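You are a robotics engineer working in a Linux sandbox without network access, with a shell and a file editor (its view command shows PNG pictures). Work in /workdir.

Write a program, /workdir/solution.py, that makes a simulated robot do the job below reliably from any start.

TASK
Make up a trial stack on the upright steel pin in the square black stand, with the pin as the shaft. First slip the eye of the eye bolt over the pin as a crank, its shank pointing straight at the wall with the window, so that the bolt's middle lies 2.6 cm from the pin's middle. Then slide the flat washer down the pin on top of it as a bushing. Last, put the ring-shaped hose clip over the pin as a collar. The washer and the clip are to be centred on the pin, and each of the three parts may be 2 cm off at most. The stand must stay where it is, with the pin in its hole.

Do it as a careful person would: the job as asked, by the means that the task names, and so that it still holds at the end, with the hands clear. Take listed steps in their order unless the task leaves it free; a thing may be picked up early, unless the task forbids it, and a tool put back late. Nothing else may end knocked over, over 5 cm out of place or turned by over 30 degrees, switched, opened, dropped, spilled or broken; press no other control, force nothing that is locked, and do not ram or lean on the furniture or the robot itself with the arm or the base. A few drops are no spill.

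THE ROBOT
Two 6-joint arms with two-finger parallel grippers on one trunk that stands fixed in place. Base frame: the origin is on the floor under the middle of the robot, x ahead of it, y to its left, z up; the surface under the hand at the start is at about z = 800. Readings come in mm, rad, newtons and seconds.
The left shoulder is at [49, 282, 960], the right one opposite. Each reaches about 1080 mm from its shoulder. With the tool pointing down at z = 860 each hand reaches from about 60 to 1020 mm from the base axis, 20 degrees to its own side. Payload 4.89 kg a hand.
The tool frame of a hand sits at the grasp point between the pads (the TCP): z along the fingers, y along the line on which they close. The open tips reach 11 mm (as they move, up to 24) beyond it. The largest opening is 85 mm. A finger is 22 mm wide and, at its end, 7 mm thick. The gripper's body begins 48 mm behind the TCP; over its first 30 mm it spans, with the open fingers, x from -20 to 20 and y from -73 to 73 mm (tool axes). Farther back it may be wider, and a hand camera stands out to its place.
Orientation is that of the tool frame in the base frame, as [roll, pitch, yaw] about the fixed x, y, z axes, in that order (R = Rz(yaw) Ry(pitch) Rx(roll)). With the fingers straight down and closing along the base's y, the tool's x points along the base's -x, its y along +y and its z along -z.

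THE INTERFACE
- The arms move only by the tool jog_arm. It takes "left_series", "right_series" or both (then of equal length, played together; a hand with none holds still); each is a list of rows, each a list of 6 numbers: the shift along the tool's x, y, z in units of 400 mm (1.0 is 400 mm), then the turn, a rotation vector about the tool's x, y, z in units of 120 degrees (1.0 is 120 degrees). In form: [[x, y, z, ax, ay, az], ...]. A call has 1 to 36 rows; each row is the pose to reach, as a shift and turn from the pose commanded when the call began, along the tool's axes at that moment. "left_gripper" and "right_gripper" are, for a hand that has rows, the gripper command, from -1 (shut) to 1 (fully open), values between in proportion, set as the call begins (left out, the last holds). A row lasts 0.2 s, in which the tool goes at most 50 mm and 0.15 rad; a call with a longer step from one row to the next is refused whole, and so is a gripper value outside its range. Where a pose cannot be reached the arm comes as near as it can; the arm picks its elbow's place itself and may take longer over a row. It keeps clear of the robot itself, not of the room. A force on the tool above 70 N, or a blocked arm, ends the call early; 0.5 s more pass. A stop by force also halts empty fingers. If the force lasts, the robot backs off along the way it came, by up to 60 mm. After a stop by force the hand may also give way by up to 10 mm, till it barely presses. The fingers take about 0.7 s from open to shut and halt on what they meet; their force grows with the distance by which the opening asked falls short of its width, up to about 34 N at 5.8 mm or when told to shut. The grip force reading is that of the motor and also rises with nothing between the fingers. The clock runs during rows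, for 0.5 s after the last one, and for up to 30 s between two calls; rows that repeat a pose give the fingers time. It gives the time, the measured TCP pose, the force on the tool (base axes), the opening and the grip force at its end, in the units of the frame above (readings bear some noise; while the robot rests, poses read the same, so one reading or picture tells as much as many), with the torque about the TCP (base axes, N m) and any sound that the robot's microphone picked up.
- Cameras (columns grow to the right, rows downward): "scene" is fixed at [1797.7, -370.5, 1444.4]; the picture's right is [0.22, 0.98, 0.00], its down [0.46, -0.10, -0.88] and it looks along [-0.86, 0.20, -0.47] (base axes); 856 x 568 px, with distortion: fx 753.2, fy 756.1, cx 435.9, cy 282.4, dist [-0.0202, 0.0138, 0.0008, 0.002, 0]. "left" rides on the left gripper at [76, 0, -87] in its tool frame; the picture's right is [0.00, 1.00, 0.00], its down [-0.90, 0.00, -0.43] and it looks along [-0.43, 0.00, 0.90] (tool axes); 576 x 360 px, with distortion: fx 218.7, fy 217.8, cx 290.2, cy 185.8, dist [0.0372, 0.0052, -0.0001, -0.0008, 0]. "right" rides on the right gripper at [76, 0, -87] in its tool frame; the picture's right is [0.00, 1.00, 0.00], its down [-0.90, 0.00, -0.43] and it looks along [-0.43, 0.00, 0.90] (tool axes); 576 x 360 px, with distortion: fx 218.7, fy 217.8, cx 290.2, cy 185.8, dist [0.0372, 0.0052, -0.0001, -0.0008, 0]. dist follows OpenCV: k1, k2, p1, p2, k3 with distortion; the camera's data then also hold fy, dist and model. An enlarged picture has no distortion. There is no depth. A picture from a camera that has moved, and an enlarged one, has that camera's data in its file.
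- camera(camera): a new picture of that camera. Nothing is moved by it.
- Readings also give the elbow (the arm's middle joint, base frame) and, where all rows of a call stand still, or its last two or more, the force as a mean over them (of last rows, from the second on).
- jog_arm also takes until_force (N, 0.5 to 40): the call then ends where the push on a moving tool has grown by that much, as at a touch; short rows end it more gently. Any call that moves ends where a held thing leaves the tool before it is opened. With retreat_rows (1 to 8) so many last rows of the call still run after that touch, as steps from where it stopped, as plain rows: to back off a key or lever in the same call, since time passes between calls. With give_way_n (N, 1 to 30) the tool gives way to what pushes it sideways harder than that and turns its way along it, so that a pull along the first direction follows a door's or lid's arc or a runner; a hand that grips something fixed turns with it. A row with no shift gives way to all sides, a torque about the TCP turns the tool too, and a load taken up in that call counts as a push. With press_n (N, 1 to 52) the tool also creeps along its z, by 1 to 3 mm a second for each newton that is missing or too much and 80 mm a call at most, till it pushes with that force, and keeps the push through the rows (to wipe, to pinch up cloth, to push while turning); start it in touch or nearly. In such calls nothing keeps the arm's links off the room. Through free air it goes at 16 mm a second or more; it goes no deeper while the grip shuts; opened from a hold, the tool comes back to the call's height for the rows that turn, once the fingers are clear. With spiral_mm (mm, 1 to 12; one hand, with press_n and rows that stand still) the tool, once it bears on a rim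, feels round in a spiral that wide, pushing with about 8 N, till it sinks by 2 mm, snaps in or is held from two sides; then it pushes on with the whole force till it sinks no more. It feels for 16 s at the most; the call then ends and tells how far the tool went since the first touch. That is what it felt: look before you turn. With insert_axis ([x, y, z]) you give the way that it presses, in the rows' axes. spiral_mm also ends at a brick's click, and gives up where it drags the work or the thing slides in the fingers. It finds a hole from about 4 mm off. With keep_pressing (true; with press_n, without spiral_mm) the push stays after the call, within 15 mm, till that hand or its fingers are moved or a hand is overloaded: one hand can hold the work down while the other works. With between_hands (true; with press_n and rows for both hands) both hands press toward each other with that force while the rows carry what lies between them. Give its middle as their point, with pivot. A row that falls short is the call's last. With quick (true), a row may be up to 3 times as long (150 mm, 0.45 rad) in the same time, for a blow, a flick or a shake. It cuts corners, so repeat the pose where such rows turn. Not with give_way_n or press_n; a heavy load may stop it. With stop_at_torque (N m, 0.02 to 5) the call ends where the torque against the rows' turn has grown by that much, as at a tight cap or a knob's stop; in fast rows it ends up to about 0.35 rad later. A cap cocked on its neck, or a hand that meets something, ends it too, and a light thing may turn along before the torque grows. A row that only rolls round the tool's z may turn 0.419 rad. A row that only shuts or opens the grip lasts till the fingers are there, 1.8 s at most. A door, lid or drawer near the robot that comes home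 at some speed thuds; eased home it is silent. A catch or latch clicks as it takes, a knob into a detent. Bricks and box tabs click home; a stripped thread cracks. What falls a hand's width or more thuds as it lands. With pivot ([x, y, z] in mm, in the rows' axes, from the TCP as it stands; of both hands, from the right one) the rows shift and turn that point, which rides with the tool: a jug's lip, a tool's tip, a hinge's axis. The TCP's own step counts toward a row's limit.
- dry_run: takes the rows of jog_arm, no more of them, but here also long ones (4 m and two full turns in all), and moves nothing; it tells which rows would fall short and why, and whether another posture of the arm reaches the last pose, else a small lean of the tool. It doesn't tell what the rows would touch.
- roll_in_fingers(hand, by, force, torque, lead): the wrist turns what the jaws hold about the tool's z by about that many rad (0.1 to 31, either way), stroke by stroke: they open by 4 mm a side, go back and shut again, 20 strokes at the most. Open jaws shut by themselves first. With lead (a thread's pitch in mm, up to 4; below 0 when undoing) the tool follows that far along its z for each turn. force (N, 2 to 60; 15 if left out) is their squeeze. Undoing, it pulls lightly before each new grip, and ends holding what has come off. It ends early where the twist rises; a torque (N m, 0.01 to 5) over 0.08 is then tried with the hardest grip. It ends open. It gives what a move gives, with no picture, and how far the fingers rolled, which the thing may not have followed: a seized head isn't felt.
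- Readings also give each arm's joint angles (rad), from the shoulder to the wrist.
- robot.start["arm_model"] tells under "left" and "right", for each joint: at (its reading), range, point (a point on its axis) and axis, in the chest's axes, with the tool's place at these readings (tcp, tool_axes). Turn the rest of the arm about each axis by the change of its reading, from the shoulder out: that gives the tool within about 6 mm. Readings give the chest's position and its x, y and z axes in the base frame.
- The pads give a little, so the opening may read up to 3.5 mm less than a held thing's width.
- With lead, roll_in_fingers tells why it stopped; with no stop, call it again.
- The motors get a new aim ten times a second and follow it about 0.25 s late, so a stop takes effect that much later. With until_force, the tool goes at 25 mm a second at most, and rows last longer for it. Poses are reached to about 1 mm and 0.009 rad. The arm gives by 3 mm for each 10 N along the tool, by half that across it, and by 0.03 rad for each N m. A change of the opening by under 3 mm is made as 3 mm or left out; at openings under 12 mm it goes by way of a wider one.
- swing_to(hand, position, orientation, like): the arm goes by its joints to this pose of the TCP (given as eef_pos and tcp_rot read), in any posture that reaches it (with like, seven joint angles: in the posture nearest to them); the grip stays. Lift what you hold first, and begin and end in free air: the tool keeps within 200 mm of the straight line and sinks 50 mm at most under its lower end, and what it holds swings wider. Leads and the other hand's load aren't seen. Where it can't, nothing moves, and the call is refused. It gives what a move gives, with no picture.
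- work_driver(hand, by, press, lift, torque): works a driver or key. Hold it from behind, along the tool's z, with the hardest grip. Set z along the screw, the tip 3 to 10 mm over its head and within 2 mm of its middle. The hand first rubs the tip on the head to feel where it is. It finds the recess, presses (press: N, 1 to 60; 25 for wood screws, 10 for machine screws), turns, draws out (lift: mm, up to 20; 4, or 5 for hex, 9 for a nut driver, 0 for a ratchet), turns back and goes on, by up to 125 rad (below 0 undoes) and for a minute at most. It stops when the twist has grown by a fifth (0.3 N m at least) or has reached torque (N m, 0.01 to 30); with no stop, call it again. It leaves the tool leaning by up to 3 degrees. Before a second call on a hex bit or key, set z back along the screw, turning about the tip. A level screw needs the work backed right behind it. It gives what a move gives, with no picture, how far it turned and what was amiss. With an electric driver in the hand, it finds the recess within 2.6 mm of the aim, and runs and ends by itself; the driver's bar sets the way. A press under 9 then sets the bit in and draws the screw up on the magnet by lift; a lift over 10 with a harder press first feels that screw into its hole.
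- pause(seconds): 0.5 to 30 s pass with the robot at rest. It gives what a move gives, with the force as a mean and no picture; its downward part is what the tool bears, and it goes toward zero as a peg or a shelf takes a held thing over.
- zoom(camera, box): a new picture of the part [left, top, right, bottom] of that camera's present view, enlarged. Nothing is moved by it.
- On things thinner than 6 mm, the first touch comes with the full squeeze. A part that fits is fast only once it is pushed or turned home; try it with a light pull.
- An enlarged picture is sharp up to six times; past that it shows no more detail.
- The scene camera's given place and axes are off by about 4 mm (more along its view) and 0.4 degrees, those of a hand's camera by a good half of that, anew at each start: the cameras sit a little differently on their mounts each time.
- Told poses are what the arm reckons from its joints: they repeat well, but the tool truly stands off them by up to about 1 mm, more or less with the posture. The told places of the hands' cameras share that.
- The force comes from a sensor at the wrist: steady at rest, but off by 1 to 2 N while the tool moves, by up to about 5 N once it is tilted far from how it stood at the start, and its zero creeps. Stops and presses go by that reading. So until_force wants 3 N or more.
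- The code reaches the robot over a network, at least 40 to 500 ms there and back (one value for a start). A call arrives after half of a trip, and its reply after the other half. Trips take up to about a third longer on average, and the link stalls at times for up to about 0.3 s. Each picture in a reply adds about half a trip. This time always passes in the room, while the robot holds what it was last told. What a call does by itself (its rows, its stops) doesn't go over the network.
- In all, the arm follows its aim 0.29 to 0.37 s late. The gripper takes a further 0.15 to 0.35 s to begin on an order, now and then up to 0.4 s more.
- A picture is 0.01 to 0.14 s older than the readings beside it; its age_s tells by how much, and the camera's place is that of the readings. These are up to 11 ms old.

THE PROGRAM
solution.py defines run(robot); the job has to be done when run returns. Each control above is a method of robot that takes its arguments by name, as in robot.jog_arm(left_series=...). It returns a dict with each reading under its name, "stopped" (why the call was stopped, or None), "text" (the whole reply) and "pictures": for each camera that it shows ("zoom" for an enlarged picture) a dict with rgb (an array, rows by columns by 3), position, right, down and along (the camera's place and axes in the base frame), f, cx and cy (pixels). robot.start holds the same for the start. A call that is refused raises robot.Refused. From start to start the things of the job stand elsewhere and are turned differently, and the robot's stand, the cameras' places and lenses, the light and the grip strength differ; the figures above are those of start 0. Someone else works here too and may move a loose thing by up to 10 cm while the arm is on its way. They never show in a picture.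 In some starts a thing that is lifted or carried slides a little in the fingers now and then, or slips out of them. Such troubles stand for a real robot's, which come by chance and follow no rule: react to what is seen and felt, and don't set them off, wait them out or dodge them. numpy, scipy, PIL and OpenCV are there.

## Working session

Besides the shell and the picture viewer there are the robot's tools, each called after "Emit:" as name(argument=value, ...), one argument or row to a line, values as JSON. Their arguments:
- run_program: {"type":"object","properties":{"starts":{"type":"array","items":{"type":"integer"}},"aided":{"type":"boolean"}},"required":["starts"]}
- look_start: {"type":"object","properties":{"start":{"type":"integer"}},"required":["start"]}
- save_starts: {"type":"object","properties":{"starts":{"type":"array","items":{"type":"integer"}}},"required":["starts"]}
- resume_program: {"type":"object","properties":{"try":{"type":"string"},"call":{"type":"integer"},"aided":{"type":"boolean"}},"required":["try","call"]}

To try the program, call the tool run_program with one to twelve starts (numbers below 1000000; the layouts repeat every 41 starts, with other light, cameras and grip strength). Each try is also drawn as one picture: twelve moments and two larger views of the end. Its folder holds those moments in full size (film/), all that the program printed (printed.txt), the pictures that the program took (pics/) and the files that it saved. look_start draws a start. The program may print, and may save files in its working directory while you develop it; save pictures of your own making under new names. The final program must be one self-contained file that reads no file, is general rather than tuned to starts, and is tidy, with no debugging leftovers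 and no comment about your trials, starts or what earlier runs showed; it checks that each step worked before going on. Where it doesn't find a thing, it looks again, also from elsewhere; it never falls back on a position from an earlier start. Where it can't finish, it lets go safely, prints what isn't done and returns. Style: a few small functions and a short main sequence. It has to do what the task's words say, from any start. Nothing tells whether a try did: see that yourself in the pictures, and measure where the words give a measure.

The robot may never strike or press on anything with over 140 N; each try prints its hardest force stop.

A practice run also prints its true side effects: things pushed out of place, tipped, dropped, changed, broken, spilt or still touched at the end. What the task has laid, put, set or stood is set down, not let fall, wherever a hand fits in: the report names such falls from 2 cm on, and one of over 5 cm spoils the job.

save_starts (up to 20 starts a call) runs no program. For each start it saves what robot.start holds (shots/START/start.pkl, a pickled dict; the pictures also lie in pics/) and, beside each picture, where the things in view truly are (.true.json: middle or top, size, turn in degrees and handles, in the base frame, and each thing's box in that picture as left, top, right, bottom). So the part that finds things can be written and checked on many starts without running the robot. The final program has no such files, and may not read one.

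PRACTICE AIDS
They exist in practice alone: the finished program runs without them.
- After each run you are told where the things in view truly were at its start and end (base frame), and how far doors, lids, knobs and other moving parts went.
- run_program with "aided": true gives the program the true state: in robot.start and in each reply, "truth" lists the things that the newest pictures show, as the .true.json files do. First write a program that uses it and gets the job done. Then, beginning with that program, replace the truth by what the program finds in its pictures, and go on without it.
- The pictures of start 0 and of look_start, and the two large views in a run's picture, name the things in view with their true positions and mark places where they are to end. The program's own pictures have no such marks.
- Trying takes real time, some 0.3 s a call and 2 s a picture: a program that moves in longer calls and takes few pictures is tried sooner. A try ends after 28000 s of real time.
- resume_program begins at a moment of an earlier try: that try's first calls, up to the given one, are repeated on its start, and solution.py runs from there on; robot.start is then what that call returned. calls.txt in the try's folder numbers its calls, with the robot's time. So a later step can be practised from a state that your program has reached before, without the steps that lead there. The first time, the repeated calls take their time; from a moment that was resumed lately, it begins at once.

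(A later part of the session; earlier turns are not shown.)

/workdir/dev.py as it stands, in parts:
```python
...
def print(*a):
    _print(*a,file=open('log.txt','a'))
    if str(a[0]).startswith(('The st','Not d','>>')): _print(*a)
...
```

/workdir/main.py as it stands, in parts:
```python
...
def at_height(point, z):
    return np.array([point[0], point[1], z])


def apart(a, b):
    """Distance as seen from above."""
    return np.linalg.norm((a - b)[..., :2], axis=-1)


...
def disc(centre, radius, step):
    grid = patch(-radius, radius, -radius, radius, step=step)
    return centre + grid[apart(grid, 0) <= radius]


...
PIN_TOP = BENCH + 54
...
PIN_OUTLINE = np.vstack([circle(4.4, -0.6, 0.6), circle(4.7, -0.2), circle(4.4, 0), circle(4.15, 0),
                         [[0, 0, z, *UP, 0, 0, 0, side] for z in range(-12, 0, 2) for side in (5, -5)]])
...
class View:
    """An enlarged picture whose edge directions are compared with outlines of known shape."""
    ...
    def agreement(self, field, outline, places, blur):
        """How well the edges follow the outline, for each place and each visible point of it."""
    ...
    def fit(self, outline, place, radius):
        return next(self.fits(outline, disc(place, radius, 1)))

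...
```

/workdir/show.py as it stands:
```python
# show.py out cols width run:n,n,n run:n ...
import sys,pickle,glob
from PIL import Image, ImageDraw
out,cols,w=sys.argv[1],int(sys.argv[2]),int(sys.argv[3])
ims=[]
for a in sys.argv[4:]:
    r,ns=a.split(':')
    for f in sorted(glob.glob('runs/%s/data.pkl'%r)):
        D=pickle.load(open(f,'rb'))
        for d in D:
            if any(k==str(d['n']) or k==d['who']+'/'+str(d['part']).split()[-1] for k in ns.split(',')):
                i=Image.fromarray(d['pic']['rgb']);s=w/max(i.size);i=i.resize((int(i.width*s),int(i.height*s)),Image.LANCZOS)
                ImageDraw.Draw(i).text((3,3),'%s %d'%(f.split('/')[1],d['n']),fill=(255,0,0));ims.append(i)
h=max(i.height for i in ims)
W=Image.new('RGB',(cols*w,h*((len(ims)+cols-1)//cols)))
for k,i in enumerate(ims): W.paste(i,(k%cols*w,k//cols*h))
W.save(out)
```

```bash
cd /workdir && for s in 3 15 10; do echo == $s; sed -E 's/ +/ /g; s/\[ /[/g' runs/014_start$s/log.txt | cut -c1-170 | head -60; done
```

```text
== 3
 11 calibrate right False None 0.66 0.05 
 16 calibrate right False None 0.66 0.04 
 23 calibrate right True [761.7 25.6 854. ] 0.63 0.78 0.79 
 31 find eye bolt [796.4 -198.5 800. ] 268 0.63 0.64 T[798, -224, 804] y-90 t0
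 37 pick_up True right [796.6 -197.2 800.1] w7.4 g29.7 0.44 T[796, -224, 804] y-91 t0
 42 aim True pin[761.9 25.9 854. ] focus[29.8 -1.1 24. ] w7.4 0.66 0.59@0 T[761, -51, 838] y-90 t1
>> drop eye bolt -1.00 [761.9 25.9] T[762, -52, 822] y-91 t0
 45 thread False [759.9 -24.8 833.9] w0.0 g24.7 T[762, -52, 822] y-91 t0
 50 is_seated False 0.69 0.04@18 T[762, -52, 822] y-91 t0
 54 find eye bolt [761.3 -26.5 818. ] 268 0.77 T[762, -52, 822] y-91 t0
 54 plan_slide right [800.3 -39.5] -1 T[762, -52, 822] y-91 t0
 62 slide_clear right[799.3 -40. 818.7] w0.0 g20.2 0.69 T[801, -64, 821] y-89 t2
 66 find eye bolt [805.5 -38. 800. ] 265 0.64 T[803, -65, 815] y-91 t21
 66 plan_slide right [909.5 -272. ] -1 T[803, -65, 815] y-91 t21
 72 slide_clear right[798.5 -42.4 817.4] w0.0 g24.3 0.49 T[816, -75, 804] y-109 t0
 76 find eye bolt [822.5 -51.1 800. ] 250 0.66 T[816, -75, 804] y-109 t0
 82 pick_up True right [822.5 -49.7 799.8] w7.4 g29.8 0.54 T[815, -75, 804] y-106 t0
 87 aim True pin[764.1 25. 854. ] focus[30.7 -1.5 24. ] w7.4 0.69 0.60@0 T[761, -50, 838] y-90 t0
 91 thread True [764. 25. 818.] w7.4 g29.2 T[765, -2, 822] y-90 t1
 96 is_seated True 0.68 0.79@6 T[765, -2, 822] y-90 t0
108 find washer [613.3 -61. 800. ] 0 0.10 0.88 0.72 T[615, -60, 801] y63 t0
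114 pick_up True right [613.8 -60.1 799.8] w24.2 g11.2 0.52 T[614, -60, 801] y63 t0
119 aim True pin[763.7 25.1 854. ] focus[-0.4 -1.7 24. ] w24.2 0.66 0.66@0 T[729, -11, 836] y63 t0
>> drop washer 1.00 [763.7 25.1] T[765, 25, 827] y65 t0
124 thread False [763.3 24.8 858.2] w19.9 g0.2 T[765, 25, 827] y65 t0
129 is_seated True 0.69 0.62@-18 T[765, 25, 827] y65 t0
142 find hose clip [895.6 183.7 800. ] 217 0.60 0.65 T[894, 182, 806] y-53 t0
150 calibrate left True [764.6 24.9 854. ] 0.69 0.82 0.71 T[894, 182, 806] y-53 t0
156 pick_up True left [898.3 185.2 798.4] w42.1 g17.5 0.69 T[894, 182, 806] y-53 t0
162 aim True pin[770. 31.8 854. ] focus[-2.1 -0.9 24. ] w42.1 0.49 0.41@-12 T[794, -22, 842] y1 t0
>> drop hose clip 0.16 [770. 31.8] T[791, -6, 824] y1 t0
167 thread False [790. -8.1 865.1] w35.9 g0.1 T[791, -6, 824] y1 t0
172 is_seated False 0.79 -0.02@18 T[791, -6, 824] y1 t0
177 find hose clip [789.3 -0.8 818. ] 188 0.78 T[791, -6, 824] y1 t0
177 plan_slide right [776.3 -26.8] 24 T[791, -6, 824] y1 t0
187 slide_clear right[795.6 -12.1 825.6] w48.0 g0.2 0.55 T[819, -25, 824] y-13 t0
191 find hose clip [822.4 -19. 800. ] 169 0.38 T[819, -25, 824] y-13 t0
191 plan_slide right [718.4 -123. ] 23 T[819, -25, 824] y-13 t0
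194 slide_clear right[822.2 -17.2 835.2] w71.4 g4.6 0.10 T[827, -34, 824] y-15 t0
198 find hose clip [828.8 -29.2 800. ] 167 0.39 T[827, -34, 824] y-15 t0
198 plan_slide right [815.8 -55.2] 23 T[827, -34, 824] y-15 t0
201 slide_clear right[828.5 -27.2 834.5] w71.4 g4.8 0.10 T[833, -41, 824] y-15 t0
205 find hose clip [835.1 -35.6 800. ] 166 0.38 T[833, -41, 824] y-16 t0
205 plan_slide right [822.1 -61.6] 24 T[833, -41, 824] y-16 t0
208 slide_clear right[834.7 -34.4 834.5] w71.4 g4.4 0.10 T[838, -47, 824] y-17 t0
212 find hose clip [841.1 -41.5 800. ] 166 0.38 T[838, -47, 824] y-17 t0
212 plan_slide right [828.1 -67.5] 24 T[838, -47, 824] y-17 t0
215 slide_clear right[840.4 -39.6 834.7] w71.0 g4.7 0.08 T[845, -53, 824] y-17 t0
219 find hose clip [848. -48.2 800. ] 164 0.38 T[846, -53, 824] y-17 t0
219 plan_slide right [835. -74.2] 24 T[846, -53, 824] y-17 t0
222 slide_clear right[849.1 -46.7 833.3] w71.0 g3.3 0.08 T[853, -60, 824] y-18 t0
226 find hose clip [855.5 -55. 800. ] 163 0.39 T[853, -60, 824] y-18 t0
226 plan_slide right [842.5 -81. ] 24 T[853, -60, 824] y-18 t0
229 slide_clear right[856. -53.7 834.4] w71.0 g3.9 0.08 T[860, -68, 824] y-19 t0
233 find hose clip [862.4 -62.8 800. ] 162 0.36 T[860, -68, 824] y-19 t0
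233 plan_slide right [849.4 -88.8] 24 T[860, -68, 824] y-19 t0
236 slide_clear right[862.3 -60.7 834.8] w70.6 g4.4 0.08 T[866, -74, 824] y-19 t0
240 find hose clip [869.4 -69.7 800. ] 162 0.37 T[867, -75, 824] y-19 t0
240 plan_slide right [856.4 -95.7] 25 T[867, -75, 824] y-19 t0
243 slide_clear right[869.8 -68.8 830.8] w71.0 g2.3 0.09 T[874, -82, 824] y-20 t0
== 15
 13 calibrate right True [813.5 -23.2 854. ] 0.61 0.82 0.82 
 23 find eye bolt [902.2 -263.4 800. ] 268 0.73 0.66 T[902, -291, 804] y-90 t0
 29 pick_up True right [902.4 -263.8 799.3] w7.7 g30.9 0.56 T[903, -291, 804] y-90 t0
 34 aim True pin[813.5 -23.2 854. ] focus[30. 1.3 30.2] w7.7 0.72 0.71@-18 T[814, -100, 835] y-90 t18
>> drop eye bolt 0.92 [813.5 -23.2] T[811, -48, 839] y-92 t44
 39 thread False [813. -27.1 864.9] w0.0 g25.5 T[811, -48, 839] y-92 t44
 44 is_seated True 0.67 0.38@-6 T[811, -48, 839] y-92 t44
 55 find washer [719.8 -165.9 800. ] 0 0.13 0.11 0.87 0.78 T[720, -167, 801] y-163 t0
 61 pick_up True right [720.4 -165.3 799.2] w23.3 g11.8 0.67 T[721, -167, 801] y-164 t0
 66 aim True pin[813.2 -22.8 854. ] focus[-0.8 1.7 24. ] w23.3 0.63 0.69@0 T[782, -64, 836] y-164 t0
>> drop washer -1.00 [813.2 -22.8] T[783, -63, 819] y-168 t0
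 69 thread False [784. -62.4 834.4] w19.7 g0.0 T[783, -63, 819] y-168 t0
 74 is_seated True 0.67 0.54@-6 T[783, -63, 819] y-168 t0
 87 find hose clip [950.1 15.7 800. ] 178 0.06 0.05 0.56 0.80 T[947, 15, 806] y-92 t0
 87 plan_slide left [885.1 54.7] 24 T[947, 15, 806] y-92 t0
 95 calibrate left True [813.4 -24.7 854. ] 0.57 0.77 0.68 T[947, 15, 806] y-92 t0
105 slide_clear left[905.6 41. 798.4] w48.5 g0.0 0.69 T[889, 49, 806] y-86 t0
109 find hose clip [895.3 48.7 800. ] 179 0.74 T[889, 49, 806] y-86 t0
115 pick_up True left [891.5 49.4 798.7] w42.0 g18.3 0.36 T[888, 50, 806] y-85 t0
121 aim True pin[813.1 -24.9 854. ] focus[-1.2 -0.2 24. ] w42.0 0.32 0.39@0 T[846, -58, 842] y-180 t4
>> drop hose clip -1.00 [813.1 -24.9] T[847, -61, 824] y179 t0
124 thread False [846. -63.5 834. ] w36.0 g0.0 T[847, -61, 824] y179 t0
129 is_seated False 0.65 0.06@-18 T[847, -61, 824] y179 t0
134 find hose clip [848.3 -66.4 818. ] 89 0.75 T[847, -61, 824] y179 t0
134 plan_slide right [835.3 -92.4] 37 T[847, -61, 824] y179 t0
144 slide_clear right[865.8 -72.8 813.6] w48.0 g0.1 0.50 T[834, -77, 824] y-178 t0
148 find hose clip [833.1 -80.1 818. ] 91 0.74 T[834, -77, 824] y-178 t0
148 plan_slide right [820.1 -106.1] 36 T[834, -77, 824] y-178 t0
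157 slide_clear right[850.4 -87.1 814.2] w48.0 g0.0 0.55 T[818, -93, 824] y176 t0
161 find hose clip [816.9 -96.2 818. ] 85 0.73 T[818, -93, 824] y176 t0
161 plan_slide right [803.9 -122.2] 37 T[818, -93, 824] y176 t0
170 slide_clear right[836.6 -101.9 813.8] w48.0 g0.0 0.56 T[802, -107, 824] y170 t0
174 find hose clip [800.2 -110.8 818. ] 80 0.68 T[802, -107, 824] y170 t0
174 plan_slide left [774.2 -71.8] 23 T[802, -107, 824] y170 t0
184 slide_clear left[790.9 -88. 816.3] w48.5 g0.1 0.45 T[780, -73, 824] y171 t0
188 find hose clip [780.7 -78. 818. ] 152 0.69 T[780, -73, 824] y171 t0
188 plan_slide left [754.7 -65. ] 23 T[780, -73, 824] y171 t0
197 slide_clear left[771.3 -81.3 817.1] w48.5 g0.1 0.41 T[763, -64, 824] y171 t0
201 find hose clip [763.4 -68.6 818. ] 167 0.71 T[763, -64, 824] y171 t0
201 plan_slide left [737.4 -55.6] 22 T[763, -64, 824] y171 t0
210 slide_clear left[753.7 -71.8 816.3] w48.5 g0.1 0.51 T[739, -51, 824] y172 t0
214 find hose clip [742.1 -58.5 800. ] 163 0.32 T[739, -51, 824] y172 t0
214 plan_slide left [716.1 -45.5] 22 T[739, -51, 824] y172 t0
217 slide_clear left[742.6 -59.2 827.9] w67.2 g0.1 0.11 T[739, -51, 824] y172 t0
221 find hose clip [741.7 -58.4 800. ] 163 0.32 T[739, -51, 824] y172 t0
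221 plan_slide left [715.7 -45.4] 22 T[739, -51, 824] y172 t0
224 slide_clear left[742.3 -58.9 828. ] w67.2 g0.0 0.10 T[739, -51, 824] y172 t0
228 find hose clip [741.9 -58.4 800. ] 163 0.34 T[739, -51, 824] y172 t0
228 plan_slide left [715.9 -45.4] 22 T[739, -51, 824] y172 t0
231 slide_clear left[742.3 -59.2 828.3] w67.2 g0.0 0.08 T[739, -51, 824] y172 t0
235 find hose clip [742. -58.3 800. ] 164 0.35 T[739, -51, 824] y172 t0
235 plan_slide left [716. -45.3] 22 T[739, -51, 824] y172 t0
238 slide_clear left[742.5 -57.8 827.2] w67.2 g0.1 0.11 T[739, -51, 824] y172 t0
Not done: hose clip (the hose clip could not be put on the pin).
cpu 21
== 10
 13 calibrate right True [812.8 26.1 854. ] 0.71 0.83 0.80 
 21 find eye bolt [927.4 -120.6 800. ] 268 0.74 0.73 T[928, -146, 804] y-90 t0
 27 pick_up True right [927.6 -118.9 799. ] w7.6 g33.0 0.59 T[928, -146, 804] y-90 t0
 32 aim True pin[812.5 26.3 854. ] focus[29.7 -0.5 24. ] w7.6 0.66 0.73@0 T[813, -51, 840] y-90 t0
>> drop eye bolt 0.40 [812.5 26.3] T[823, -34, 822] y-92 t0
 37 thread False [813.4 -4.5 865.8] w0.0 g23.8 T[823, -34, 822] y-92 t0
 42 is_seated False 0.73 -0.01@-18 T[823, -34, 822] y-92 t0
 46 find eye bolt [823.9 -7.7 818. ] 268 0.82 T[823, -34, 822] y-92 t0
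 52 pick_up True right [824.2 -5.2 817.1] w7.6 g32.6 0.81 T[823, -34, 822] y-93 t0
 56 aim True pin[812.8 26.1 854. ] focus[28.6 -0.3 24. ] w7.6 0.68 0.74@6 T[812, -52, 869] y-90 t0
 60 thread True [812.8 26.4 817.1] w7.6 g32.7 T[813, 0, 822] y-90 t1
 65 is_seated True 0.74 0.83@6 T[813, 0, 822] y-90 t0
 93 find washer [634.6 -34.5 800. ] 0 0.17 0.12 0.11 0.13 0.88 0.75 T[634, -34, 801] y-88 t0
100 pick_up True right [633.8 -33.2 799.1] w23.2 g12.6 0.76 T[634, -33, 801] y-89 t0
105 aim True pin[812.7 26.4 854. ] focus[-0.5 -0.1 24. ] w23.2 0.69 0.74@0 T[781, -13, 837] y-164 t1
>> drop washer 1.00 [812.7 26.4] T[752, 87, 801] y-123 t180
110 thread False [811.9 26.4 859.1] w19.6 g0.1 T[752, 87, 801] y-123 t180
115 is_seated False 0.75 0.77@-12 T[752, 87, 801] y-123 t180
122 find washer [752.1 86.7 800. ] 0 0.95 0.87 T[752, 87, 801] y-123 t180
128 pick_up True right [752.5 87.6 799. ] w24.0 g15.7 0.68 T[752, 87, 801] y-123 t180
134 aim True pin[812.8 26.3 854. ] focus[-0.2 -0. 24. ] w24.0 0.71 0.74@0 T[781, -13, 836] y-123 t180
138 thread True [812.9 26.4 824.9] w24.0 g16.1 T[813, 26, 827] y-123 t180
143 is_seated True 0.73 0.65@-6 T[813, 26, 827] y-123 t180
147 find hose clip [850.6 109.4 800. ] 247 0.76 T[850, 106, 806] y-23 t0
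155 calibrate left True [812.4 25.3 854. ] 0.74 0.82 0.72 T[850, 106, 806] y-23 t0
161 pick_up True left [851.7 110.7 798.7] w42.0 g25.0 0.68 T[850, 106, 806] y-22 t1
167 aim True pin[812.6 25.4 854. ] focus[-0.2 -0.1 24. ] w42.0 0.77 0.38@-12 T[845, -18, 841] y2 t1
>> drop hose clip 0.00 [812.6 25.4] T[846, -12, 824] y2 t0
172 thread False [845. -12.8 864.5] w36.0 g0.1 T[846, -12, 824] y2 t0
177 is_seated False 0.71 -0.01@-18 T[846, -12, 824] y2 t0
182 find hose clip [845.3 -8.8 818. ] 274 0.85 T[846, -12, 824] y2 t0
182 plan_slide right [793.3 -138.8] 23 T[846, -12, 824] y2 t0
192 slide_clear right[813.8 -126.4 813.3] w48.4 g0.0 0.58 T[767, -106, 824] y-47 t0
196 find hose clip [770.5 -99.6 800. ] 218 0.46 T[767, -106, 824] y-47 t0
196 plan_slide right [718.5 -216.6] 24 T[767, -106, 824] y-47 t0
199 slide_clear right[770.3 -98.6 828.2] w67.2 g0.0 0.14 T[767, -106, 824] y-47 t0
203 find hose clip [771.5 -100.4 800. ] 225 0.55 T[767, -106, 824] y-47 t0
203 plan_slide right [706.5 -204.4] 24 T[767, -106, 824] y-47 t0
206 slide_clear right[771.7 -99.9 827.5] w67.2 g0.0 0.11 T[767, -106, 824] y-47 t0
210 find hose clip [771.3 -100.1 800. ] 226 0.56 T[767, -106, 824] y-47 t0
210 plan_slide right [719.3 -204.1] 24 T[767, -106, 824] y-47 t0
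213 slide_clear right[771.2 -99.9 827.8] w67.2 g0.1 0.13 T[767, -106, 824] y-47 t0
217 find hose clip [771.3 -100.2 800. ] 225 0.55 T[767, -106, 824] y-47 t0
217 plan_slide right [719.3 -204.2] 24 T[767, -106, 824] y-47 t0
220 slide_clear right[771.7 -99.2 827.9] w67.2 g0.0 0.13 T[767, -106, 824] y-47 t0
224 find hose clip [771.2 -100. 800. ] 226 0.54 T[767, -106, 824] y-47 t0
224 plan_slide right [719.2 -204. ] 24 T[767, -106, 824] y-47 t0
227 slide_clear right[770.8 -99.4 827.4] w67.2 g0.1 0.14 T[767, -106, 824] y-47 t0
231 find hose clip [771.5 -100.2 800. ] 225 0.54 T[767, -106, 824] y-47 t0
231 plan_slide right [693.5 -269.2] 24 T[767, -106, 824] y-47 t0
234 slide_clear right[771.7 -99.8 828.4] w67.2 g0.0 0.13 T[767, -106, 824] y-47 t0
238 find hose clip [771.4 -100.1 800. ] 225 0.55 T[767, -106, 824] y-47 t0
238 plan_slide right [706.4 -204.1] 24 T[767, -106, 824] y-47 t0
241 slide_clear right[771.6 -100.6 828.4] w67.2 g0.1 0.13 T[767, -106, 824] y-47 t0
245 find hose clip [771.5 -100.9 800. ] 225 0.57 T[767, -106, 824] y-47 t0
245 plan_slide right [693.5 -269.9] 24 T[767, -106, 824] y-47 t0
248 slide_clear right[771.6 -100.9 828. ] w67.2 g0.0 0.12 T[767, -106, 824] y-47 t0
252 find hose clip [771.5 -100.6 800. ] 225 0.55 T[767, -106, 824] y-47 t0
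252 plan_slide right [719.5 -204.6] 24 T[767, -106, 824] y-47 t0
255 slide_clear right[772.1 -100.3 827.6] w67.2 g0.0 0.11 T[767, -106, 824] y-47 t0
```

```bash
cd /workdir && ls runs/014_start3; sed -n 155,166p runs/014_start3/calls.txt | cut -c1-260; python3 - <<'E'
import pickle,numpy as np
np.set_printoptions(precision=2,suppress=True)
D=pickle.load(open('runs/014_start3/data.pkl','rb'))
for d in D:
    if 158<=d['n']<=172: print(d['n'],d['who'],d['tcp'],d['axes'][:,0],d['pic'].get('age_s'),{k:v['centre'] for k,v in d['T'].items() if k in('pin stand','hose clip') or 'pin' in k})
E
python3 show.py /tmp/a.png 4 400 014_start3:161,162,167,171 014_start15:39,44,69,74
```

```text
calls.txt
data.pkl
end.png
film
film.png
log.txt
pics
printed.txt
solution.py
155 228.0 s jog_arm
156 230.4 s jog_arm
157 231.6 s jog_arm
158 234.6 s jog_arm
159 236.2 s jog_arm
160 237.7 s jog_arm
161 237.8 s zoom
162 238.2 s zoom
163 239.9 s jog_arm
164 241.0 s jog_arm
165 243.3 s jog_arm
166 245.5 s jog_arm
161 sees_pin [794.2 -15.9 857.6] [-0.01  1.    0.  ] 0.052 {'hose clip': [794.0, -22.0, 842.0], 'dowel pin': [765.0, 25.0, 829.0], 'pin stand': [766.0, -12.0, 809.0], 'crimp pin': [1054.0, 194.0, 803.0]}
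162 aim [794.2 -15.9 857.6] [-0.01  1.    0.  ] 0.043 {'hose clip': [794.0, -22.0, 842.0], 'dowel pin': [765.0, 25.0, 829.0], 'pin stand': [766.0, -12.0, 809.0], 'crimp pin': [1054.0, 194.0, 803.0]}
167 carry [791.   -6.  889.1] [ 0.  1. -0.] 0.049 {'hose clip': [791.0, -6.0, 824.0], 'dowel pin': [765.0, 25.0, 829.0], 'pin stand': [766.0, -12.0, 809.0], 'crimp pin': [1054.0, 194.0, 803.0]}
171 sees_pin [769.9 -38.7 902.6] [ 0.  1. -0.] 0.035 {'hose clip': [791.0, -6.0, 824.0], 'dowel pin': [765.0, 25.0, 829.0], 'pin stand': [766.0, -12.0, 809.0], 'crimp pin': [1054.0, 194.0, 803.0]}
172 is_seated [769.9 -38.7 902.6] [ 0.  1. -0.] 0.033 {'hose clip': [791.0, -6.0, 824.0], 'dowel pin': [765.0, 25.0, 829.0], 'pin stand': [766.0, -12.0, 809.0], 'crimp pin': [1054.0, 194.0, 803.0]}
```

View /tmp/a.png

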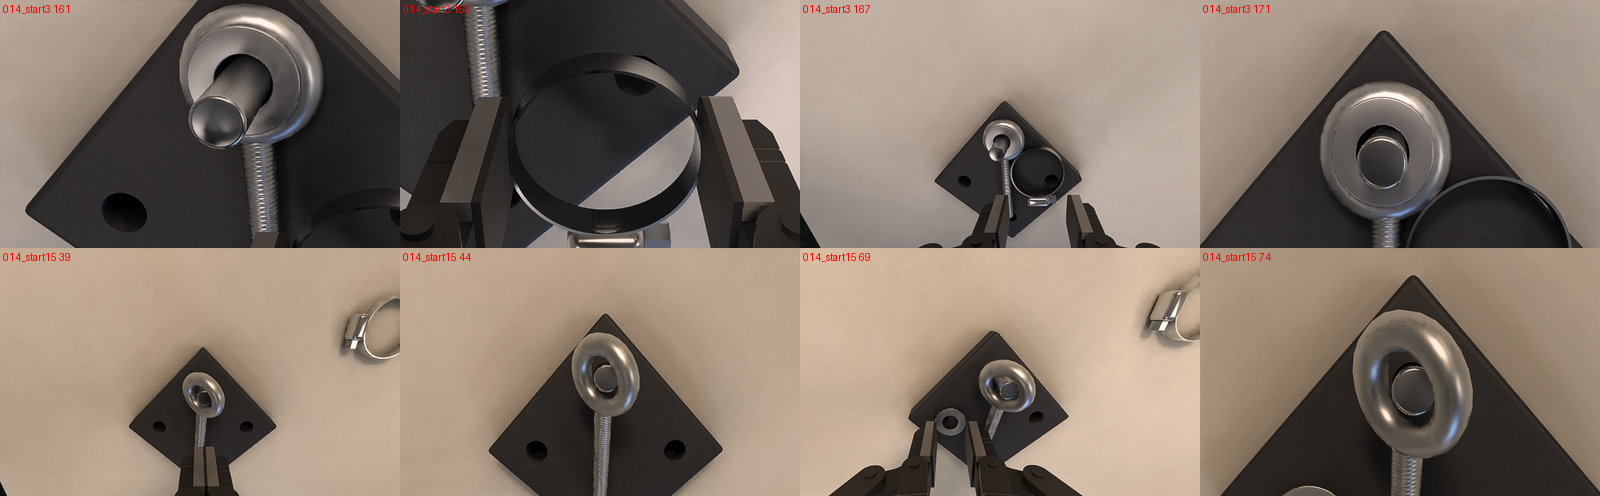

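```bash
cd /workdir && cat ev7.py; cat > ev9.py <<'E'
import pickle,glob,sys,numpy as np
from main import *
np.set_printoptions(precision=1,suppress=True)
for f in sorted(glob.glob('runs/01[234]_*/data.pkl')):
    D=pickle.load(open(f,'rb'));out=[]
    for d in D:
        if d['who']=='sees_pin':
            v=View(d['pic'],d['P'],d['shift']);t=at_height(d['T']['dowel pin']['centre'],PIN_TOP)
            a=v.fit(PIN_OUTLINE,d['P'],8)
            e=apart(a.place,t)
            out.append('%s%.2f%s'%(d['part'][0],a.score,'' if e<2.2 else '(%.1f)'%e))
            if e>2.2:
                near=disc(t,12,0.3)
                for nm,fl in(('crisp',v.crisp),('edges',v.edges)):
                    s=v.agreement(fl,PIN_OUTLINE,near,0.35).mean(axis=1)
                    k=apart(near,t)<2
                    out.append('[%s true %.2f other %.2f]'%(nm,s[k].max(),s[~k].max()))
    print(f[5:17],*out)
E
python3 ev9.py
```

```text
exec(open('main.py').read())
import pickle,glob,sys
np.set_printoptions(precision=2,suppress=True,linewidth=200)
def tru(T,n):
    t=T.get(n)
    if not t: return None
    y=deg(t.get('yaw',0));c=at_height(t['centre'],800)
    if n=='eye bolt': return c-26.5*towards(y)
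    if n=='hose clip': return c-3.5*towards(y-np.pi/2)
    return c
def inside(v,c,r):
    px=v.pixels(c+circle(r,0)[:,:3]);h,w=v.grey.shape
    return px.real.min()>0 and px.imag.min()>0 and px.real.max()<w and px.imag.max()<h
def views(pat):
    for f in sorted(glob.glob('runs/%s/data.pkl'%pat)):
        for d in pickle.load(open(f,'rb')):
            d['id']='%s:%d'%(f[5:-9],d['n']);yield d
if __name__=='__main__':
  for pat in ('009_start[37]','01[01]*'):
   for d in views(pat):
    if '011_start7' in d['id'] and d['n']>90: continue
    t=tru(d['T'],'washer')
    if d['who'] in('look_down_on','pick_up') and t is not None and d['T']['washer']['centre'][2]<805:
        v=View(d['pic'],d['P'],d['shift'])
        if not inside(v,t,14): continue
    elif d['who']=='is_seated' and d['part']!='hose clip': v=View(d['pic'],d['P'],d['shift']);t=at_height(d['P'],826)
    else: continue
    f=v.fit(WASHER.ring,disc(t,10,1))
    print(d['id'],d['who'][:7],d['part'] if d['who']=='is_seated' else '','%.2f'%f.score,np.array([v.agreement(v.edges,circle(r,2.5),f.place[None],0.3).mean() for r in (7.5,8,8.5,9,9.5,10,10.5,11)]))
012_start0/d e0.67 e0.72 w0.69 w0.66 h0.71 h0.68
012_start1/d e0.72 e0.68 w0.67 w0.69 h0.74 h0.69
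012_start2/d e0.72 e0.69 w0.67 w0.68 h0.75 h0.78
012_start4/d e0.65 e0.73 w0.66 w0.64
012_start5/d e0.74 e0.65 w0.67 w0.63 h0.67 h0.79 h0.70
012_start6/d e0.67 e0.71 w0.73 w0.69 h0.78 h0.77
012_start8/d e0.68 e0.71 w0.69 w0.69 h0.70 h0.67
012_start9/d e0.70 e0.72 w0.69 w0.70 h0.77 h0.70
013_start0/d e0.62 e0.67 w0.67 w0.68 h0.73 h0.72
013_start12/ e0.61 e0.73 w0.65 w0.69 h0.77 h0.77
013_start14/ e0.77 e0.65 e0.75 w0.71 w0.67 w0.66 w0.68 h0.75 h0.75 h0.76
013_start17/ e0.73 e0.64 e0.73 w0.64 w0.71 h0.74 h0.69
013_start2/d e0.74 e0.64 w0.68 w0.63 h0.76 h0.78 h0.79
013_start4/d e0.67 e0.68 w0.68 w0.65 h0.72 h0.72
013_start7/d e0.65 e0.70 w0.68 w0.69 h0.76 h0.65
013_start8/d e0.70 e0.71 w0.68 w0.68 h0.74 h0.72
013_start9/d e0.67 e0.72 w0.69 w0.71 h0.73 h0.71 h0.75 h0.70
014_start10/ e0.66 e0.73 e0.68 e0.74 w0.69 w0.75 w0.71 w0.73 h0.77 h0.71
014_start11/ e0.66 e0.74 e0.66 e0.75 w0.68 w0.76 w0.06(32.5) [crisp true 0.00 other 0.00] [edges true 0.00 other 0.00] w-0.01(41.6) [crisp true 0.00 other 0.03] [edges true 0.00 other 0.01] w0.72 w0.75 h0.74 h0.79 h0.76
014_start13/ e0.73(2.4) [crisp true 1.23 other 1.43] [edges true 0.43 other 0.56] e0.70(2.3) [crisp true 1.42 other 1.53] [edges true 0.55 other 0.60] e0.74(2.6) [crisp true 1.22 other 1.46] [edges true 0.43 other 0.59] e0.72(2.4) [crisp true 1.40 other 1.57] [edges true 0.59 other 0.63] w0.66 w0.68(2.4) [crisp true 1.39 other 1.53] [edges true 0.57 other 0.61]
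014_start15/ e0.72 e0.67 w0.63 w0.67 h0.32 h0.65
014_start16/ e0.62 e0.68 e0.67 e0.68 w0.66 w0.70 w0.69 w0.75 h0.80 h0.74
014_start18/ e0.66 e0.73 e0.68 e0.72 w0.73 w0.69 w0.74 w0.74 w0.72 h0.78 h0.66
014_start19/ e0.73 e0.68 e0.76 e0.71 e0.74 w0.74 w0.66 w0.73(2.3) [crisp true 1.62 other 1.69] [edges true 0.62 other 0.63]
014_start3/d e0.66 e0.69 e0.69 e0.68 w0.66 w0.69 h0.49(8.4) [crisp true 1.33 other 1.35] [edges true 0.54 other 0.45] h0.79
```

```bash
cd /workdir && cat > ev9.py <<'E'
import pickle,glob,sys,numpy as np
from main import *
np.set_printoptions(precision=2,suppress=True,linewidth=200)
R=[];ids=[]
for f in sorted(glob.glob('runs/01[234]_*/data.pkl')):
    D=pickle.load(open(f,'rb'))
    for d in D:
        if d['who'] in('sees_pin','calibrate') and d['part'] in ('hose clip','washer'):
            t=at_height(d['T']['dowel pin']['centre'],PIN_TOP)
            if apart(t,d['P'])>10 or '014_start15' in f: continue
            v=View(d['pic'],d['P'],d['shift'])
            near=disc(t,12,0.45);k=apart(near,t)<3;r=[]
            c=v.agreement(v.crisp,PIN_OUTLINE,near,0.35);e=v.agreement(v.edges,PIN_OUTLINE,near,0.35)
            b=near[k][np.argmax(e.mean(axis=1)[k])];k=apart(near,b)<1.5
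            for s in (c.mean(axis=1),e.mean(axis=1),c.clip(max=1).mean(axis=1),v.agreement(v.edges,PIN_OUTLINE,near,0.5).clip(max=.5).mean(axis=1)):
                r.append(s[~k].max()/s[k].max())
            R.append(r);ids.append('%s:%d'%(f[5:-9],d['n']))
R=np.array(R);print(len(R),np.percentile(R,[50,90,97,100],axis=0))
for j in range(4): print([(ids[i],round(R[i,j],2)) for i in np.argsort(-R[:,j])[:4]])
E
python3 ev9.py
```

```text
180 [[0.71 0.64 0.8  0.7 ]
 [0.86 0.74 0.9  0.81]
 [0.92 0.82 0.95 0.85]
 [3.72 1.79 2.78 1.69]]
[('014_start11:137', np.float64(3.72)), ('013_start0:100', np.float64(2.94)), ('014_start3:161', np.float64(1.0)), ('012_start1:135', np.float64(0.98))]
[('013_start0:100', np.float64(1.79)), ('014_start11:137', np.float64(1.65)), ('014_start11:366', np.float64(0.88)), ('012_start8:162', np.float64(0.85))]
[('014_start11:137', np.float64(2.78)), ('013_start0:100', np.float64(2.17)), ('012_start5:102', np.float64(0.97)), ('012_start0:195', np.float64(0.97))]
[('013_start0:100', np.float64(1.69)), ('014_start11:137', np.float64(1.47)), ('014_start11:366', np.float64(0.92)), ('012_start0:193', np.float64(0.88))]
```

```bash
cd /workdir && grep -h "is_seated True" runs/01[234]*/log.txt | grep "822\]" | awk '{print $5}' | sort | tr '\n' ' '; echo; python3 - <<'E'
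import json,glob
S={}
for f in glob.glob('shots/*/pics/*.true.json'):
    t=json.load(open(f));t=t if isinstance(t,list) else t.get('things',t)
    for x in t: S.setdefault(x['name'],x.get('size'))
print({k:v for k,v in S.items() if v and v[2]>14})
E
```

```text
0.72@-12 0.74@0 0.75@0 0.76@-6 0.78@6 0.79@0 0.79@18 0.79@6 0.81@-6 0.81@0 0.83@0 0.83@6 0.83@6 0.84@-6 0.84@0 0.85@0 Traceback (most recent call last):
  File "<stdin>", line 6, in <module>
IndexError: list index out of range
```

```bash
cd /workdir && python3 - <<'E'
import json,glob
S={}
for f in glob.glob('shots/*/pics/*.true.json'):
    t=json.load(open(f));t=t if isinstance(t,list) else t.get('things',t)
    for x in t: S.setdefault(x['name'],x.get('size'))
print({k:v for k,v in S.items() if v and v[-1]>14})
E
for f in runs/01[234]*/log.txt; do awk '/find /{p=$3} /is_seated True/{printf "%s:%s ", substr(p,1,1), $5}' $f; done
```

```text
{'white bench': [1560.0, 570.0], 'dowel pin': [10.0, 10.0, 50.0], 'pin stand': [90.0, 90.0, 18.0]}
e:0.75@0 w:0.63@-6 h:0.44@-12 e:0.83@6 w:0.72@-6 h:0.55@18 e:0.79@0 w:0.69@-6 h:0.57@-18 e:0.76@-6 w:0.40@-12 h:0.44@-18 e:0.79@18 w:0.71@6 h:0.80@-12 e:0.74@0 w:0.64@-6 h:0.51@-6 e:0.83@0 w:0.76@-12 h:0.55@18 e:0.81@0 w:0.69@-6 h:0.51@0 e:0.85@0 w:0.73@-6 h:0.54@-18 e:0.83@6 w:0.65@-6 e:0.84@-6 w:0.70@-12 e:0.72@-12 e:0.38@-6 w:0.54@-6 e:0.78@6 w:0.57@-12 e:0.81@-6 w:0.78@6 e:0.84@0 e:0.79@6 w:0.62@-18 
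```

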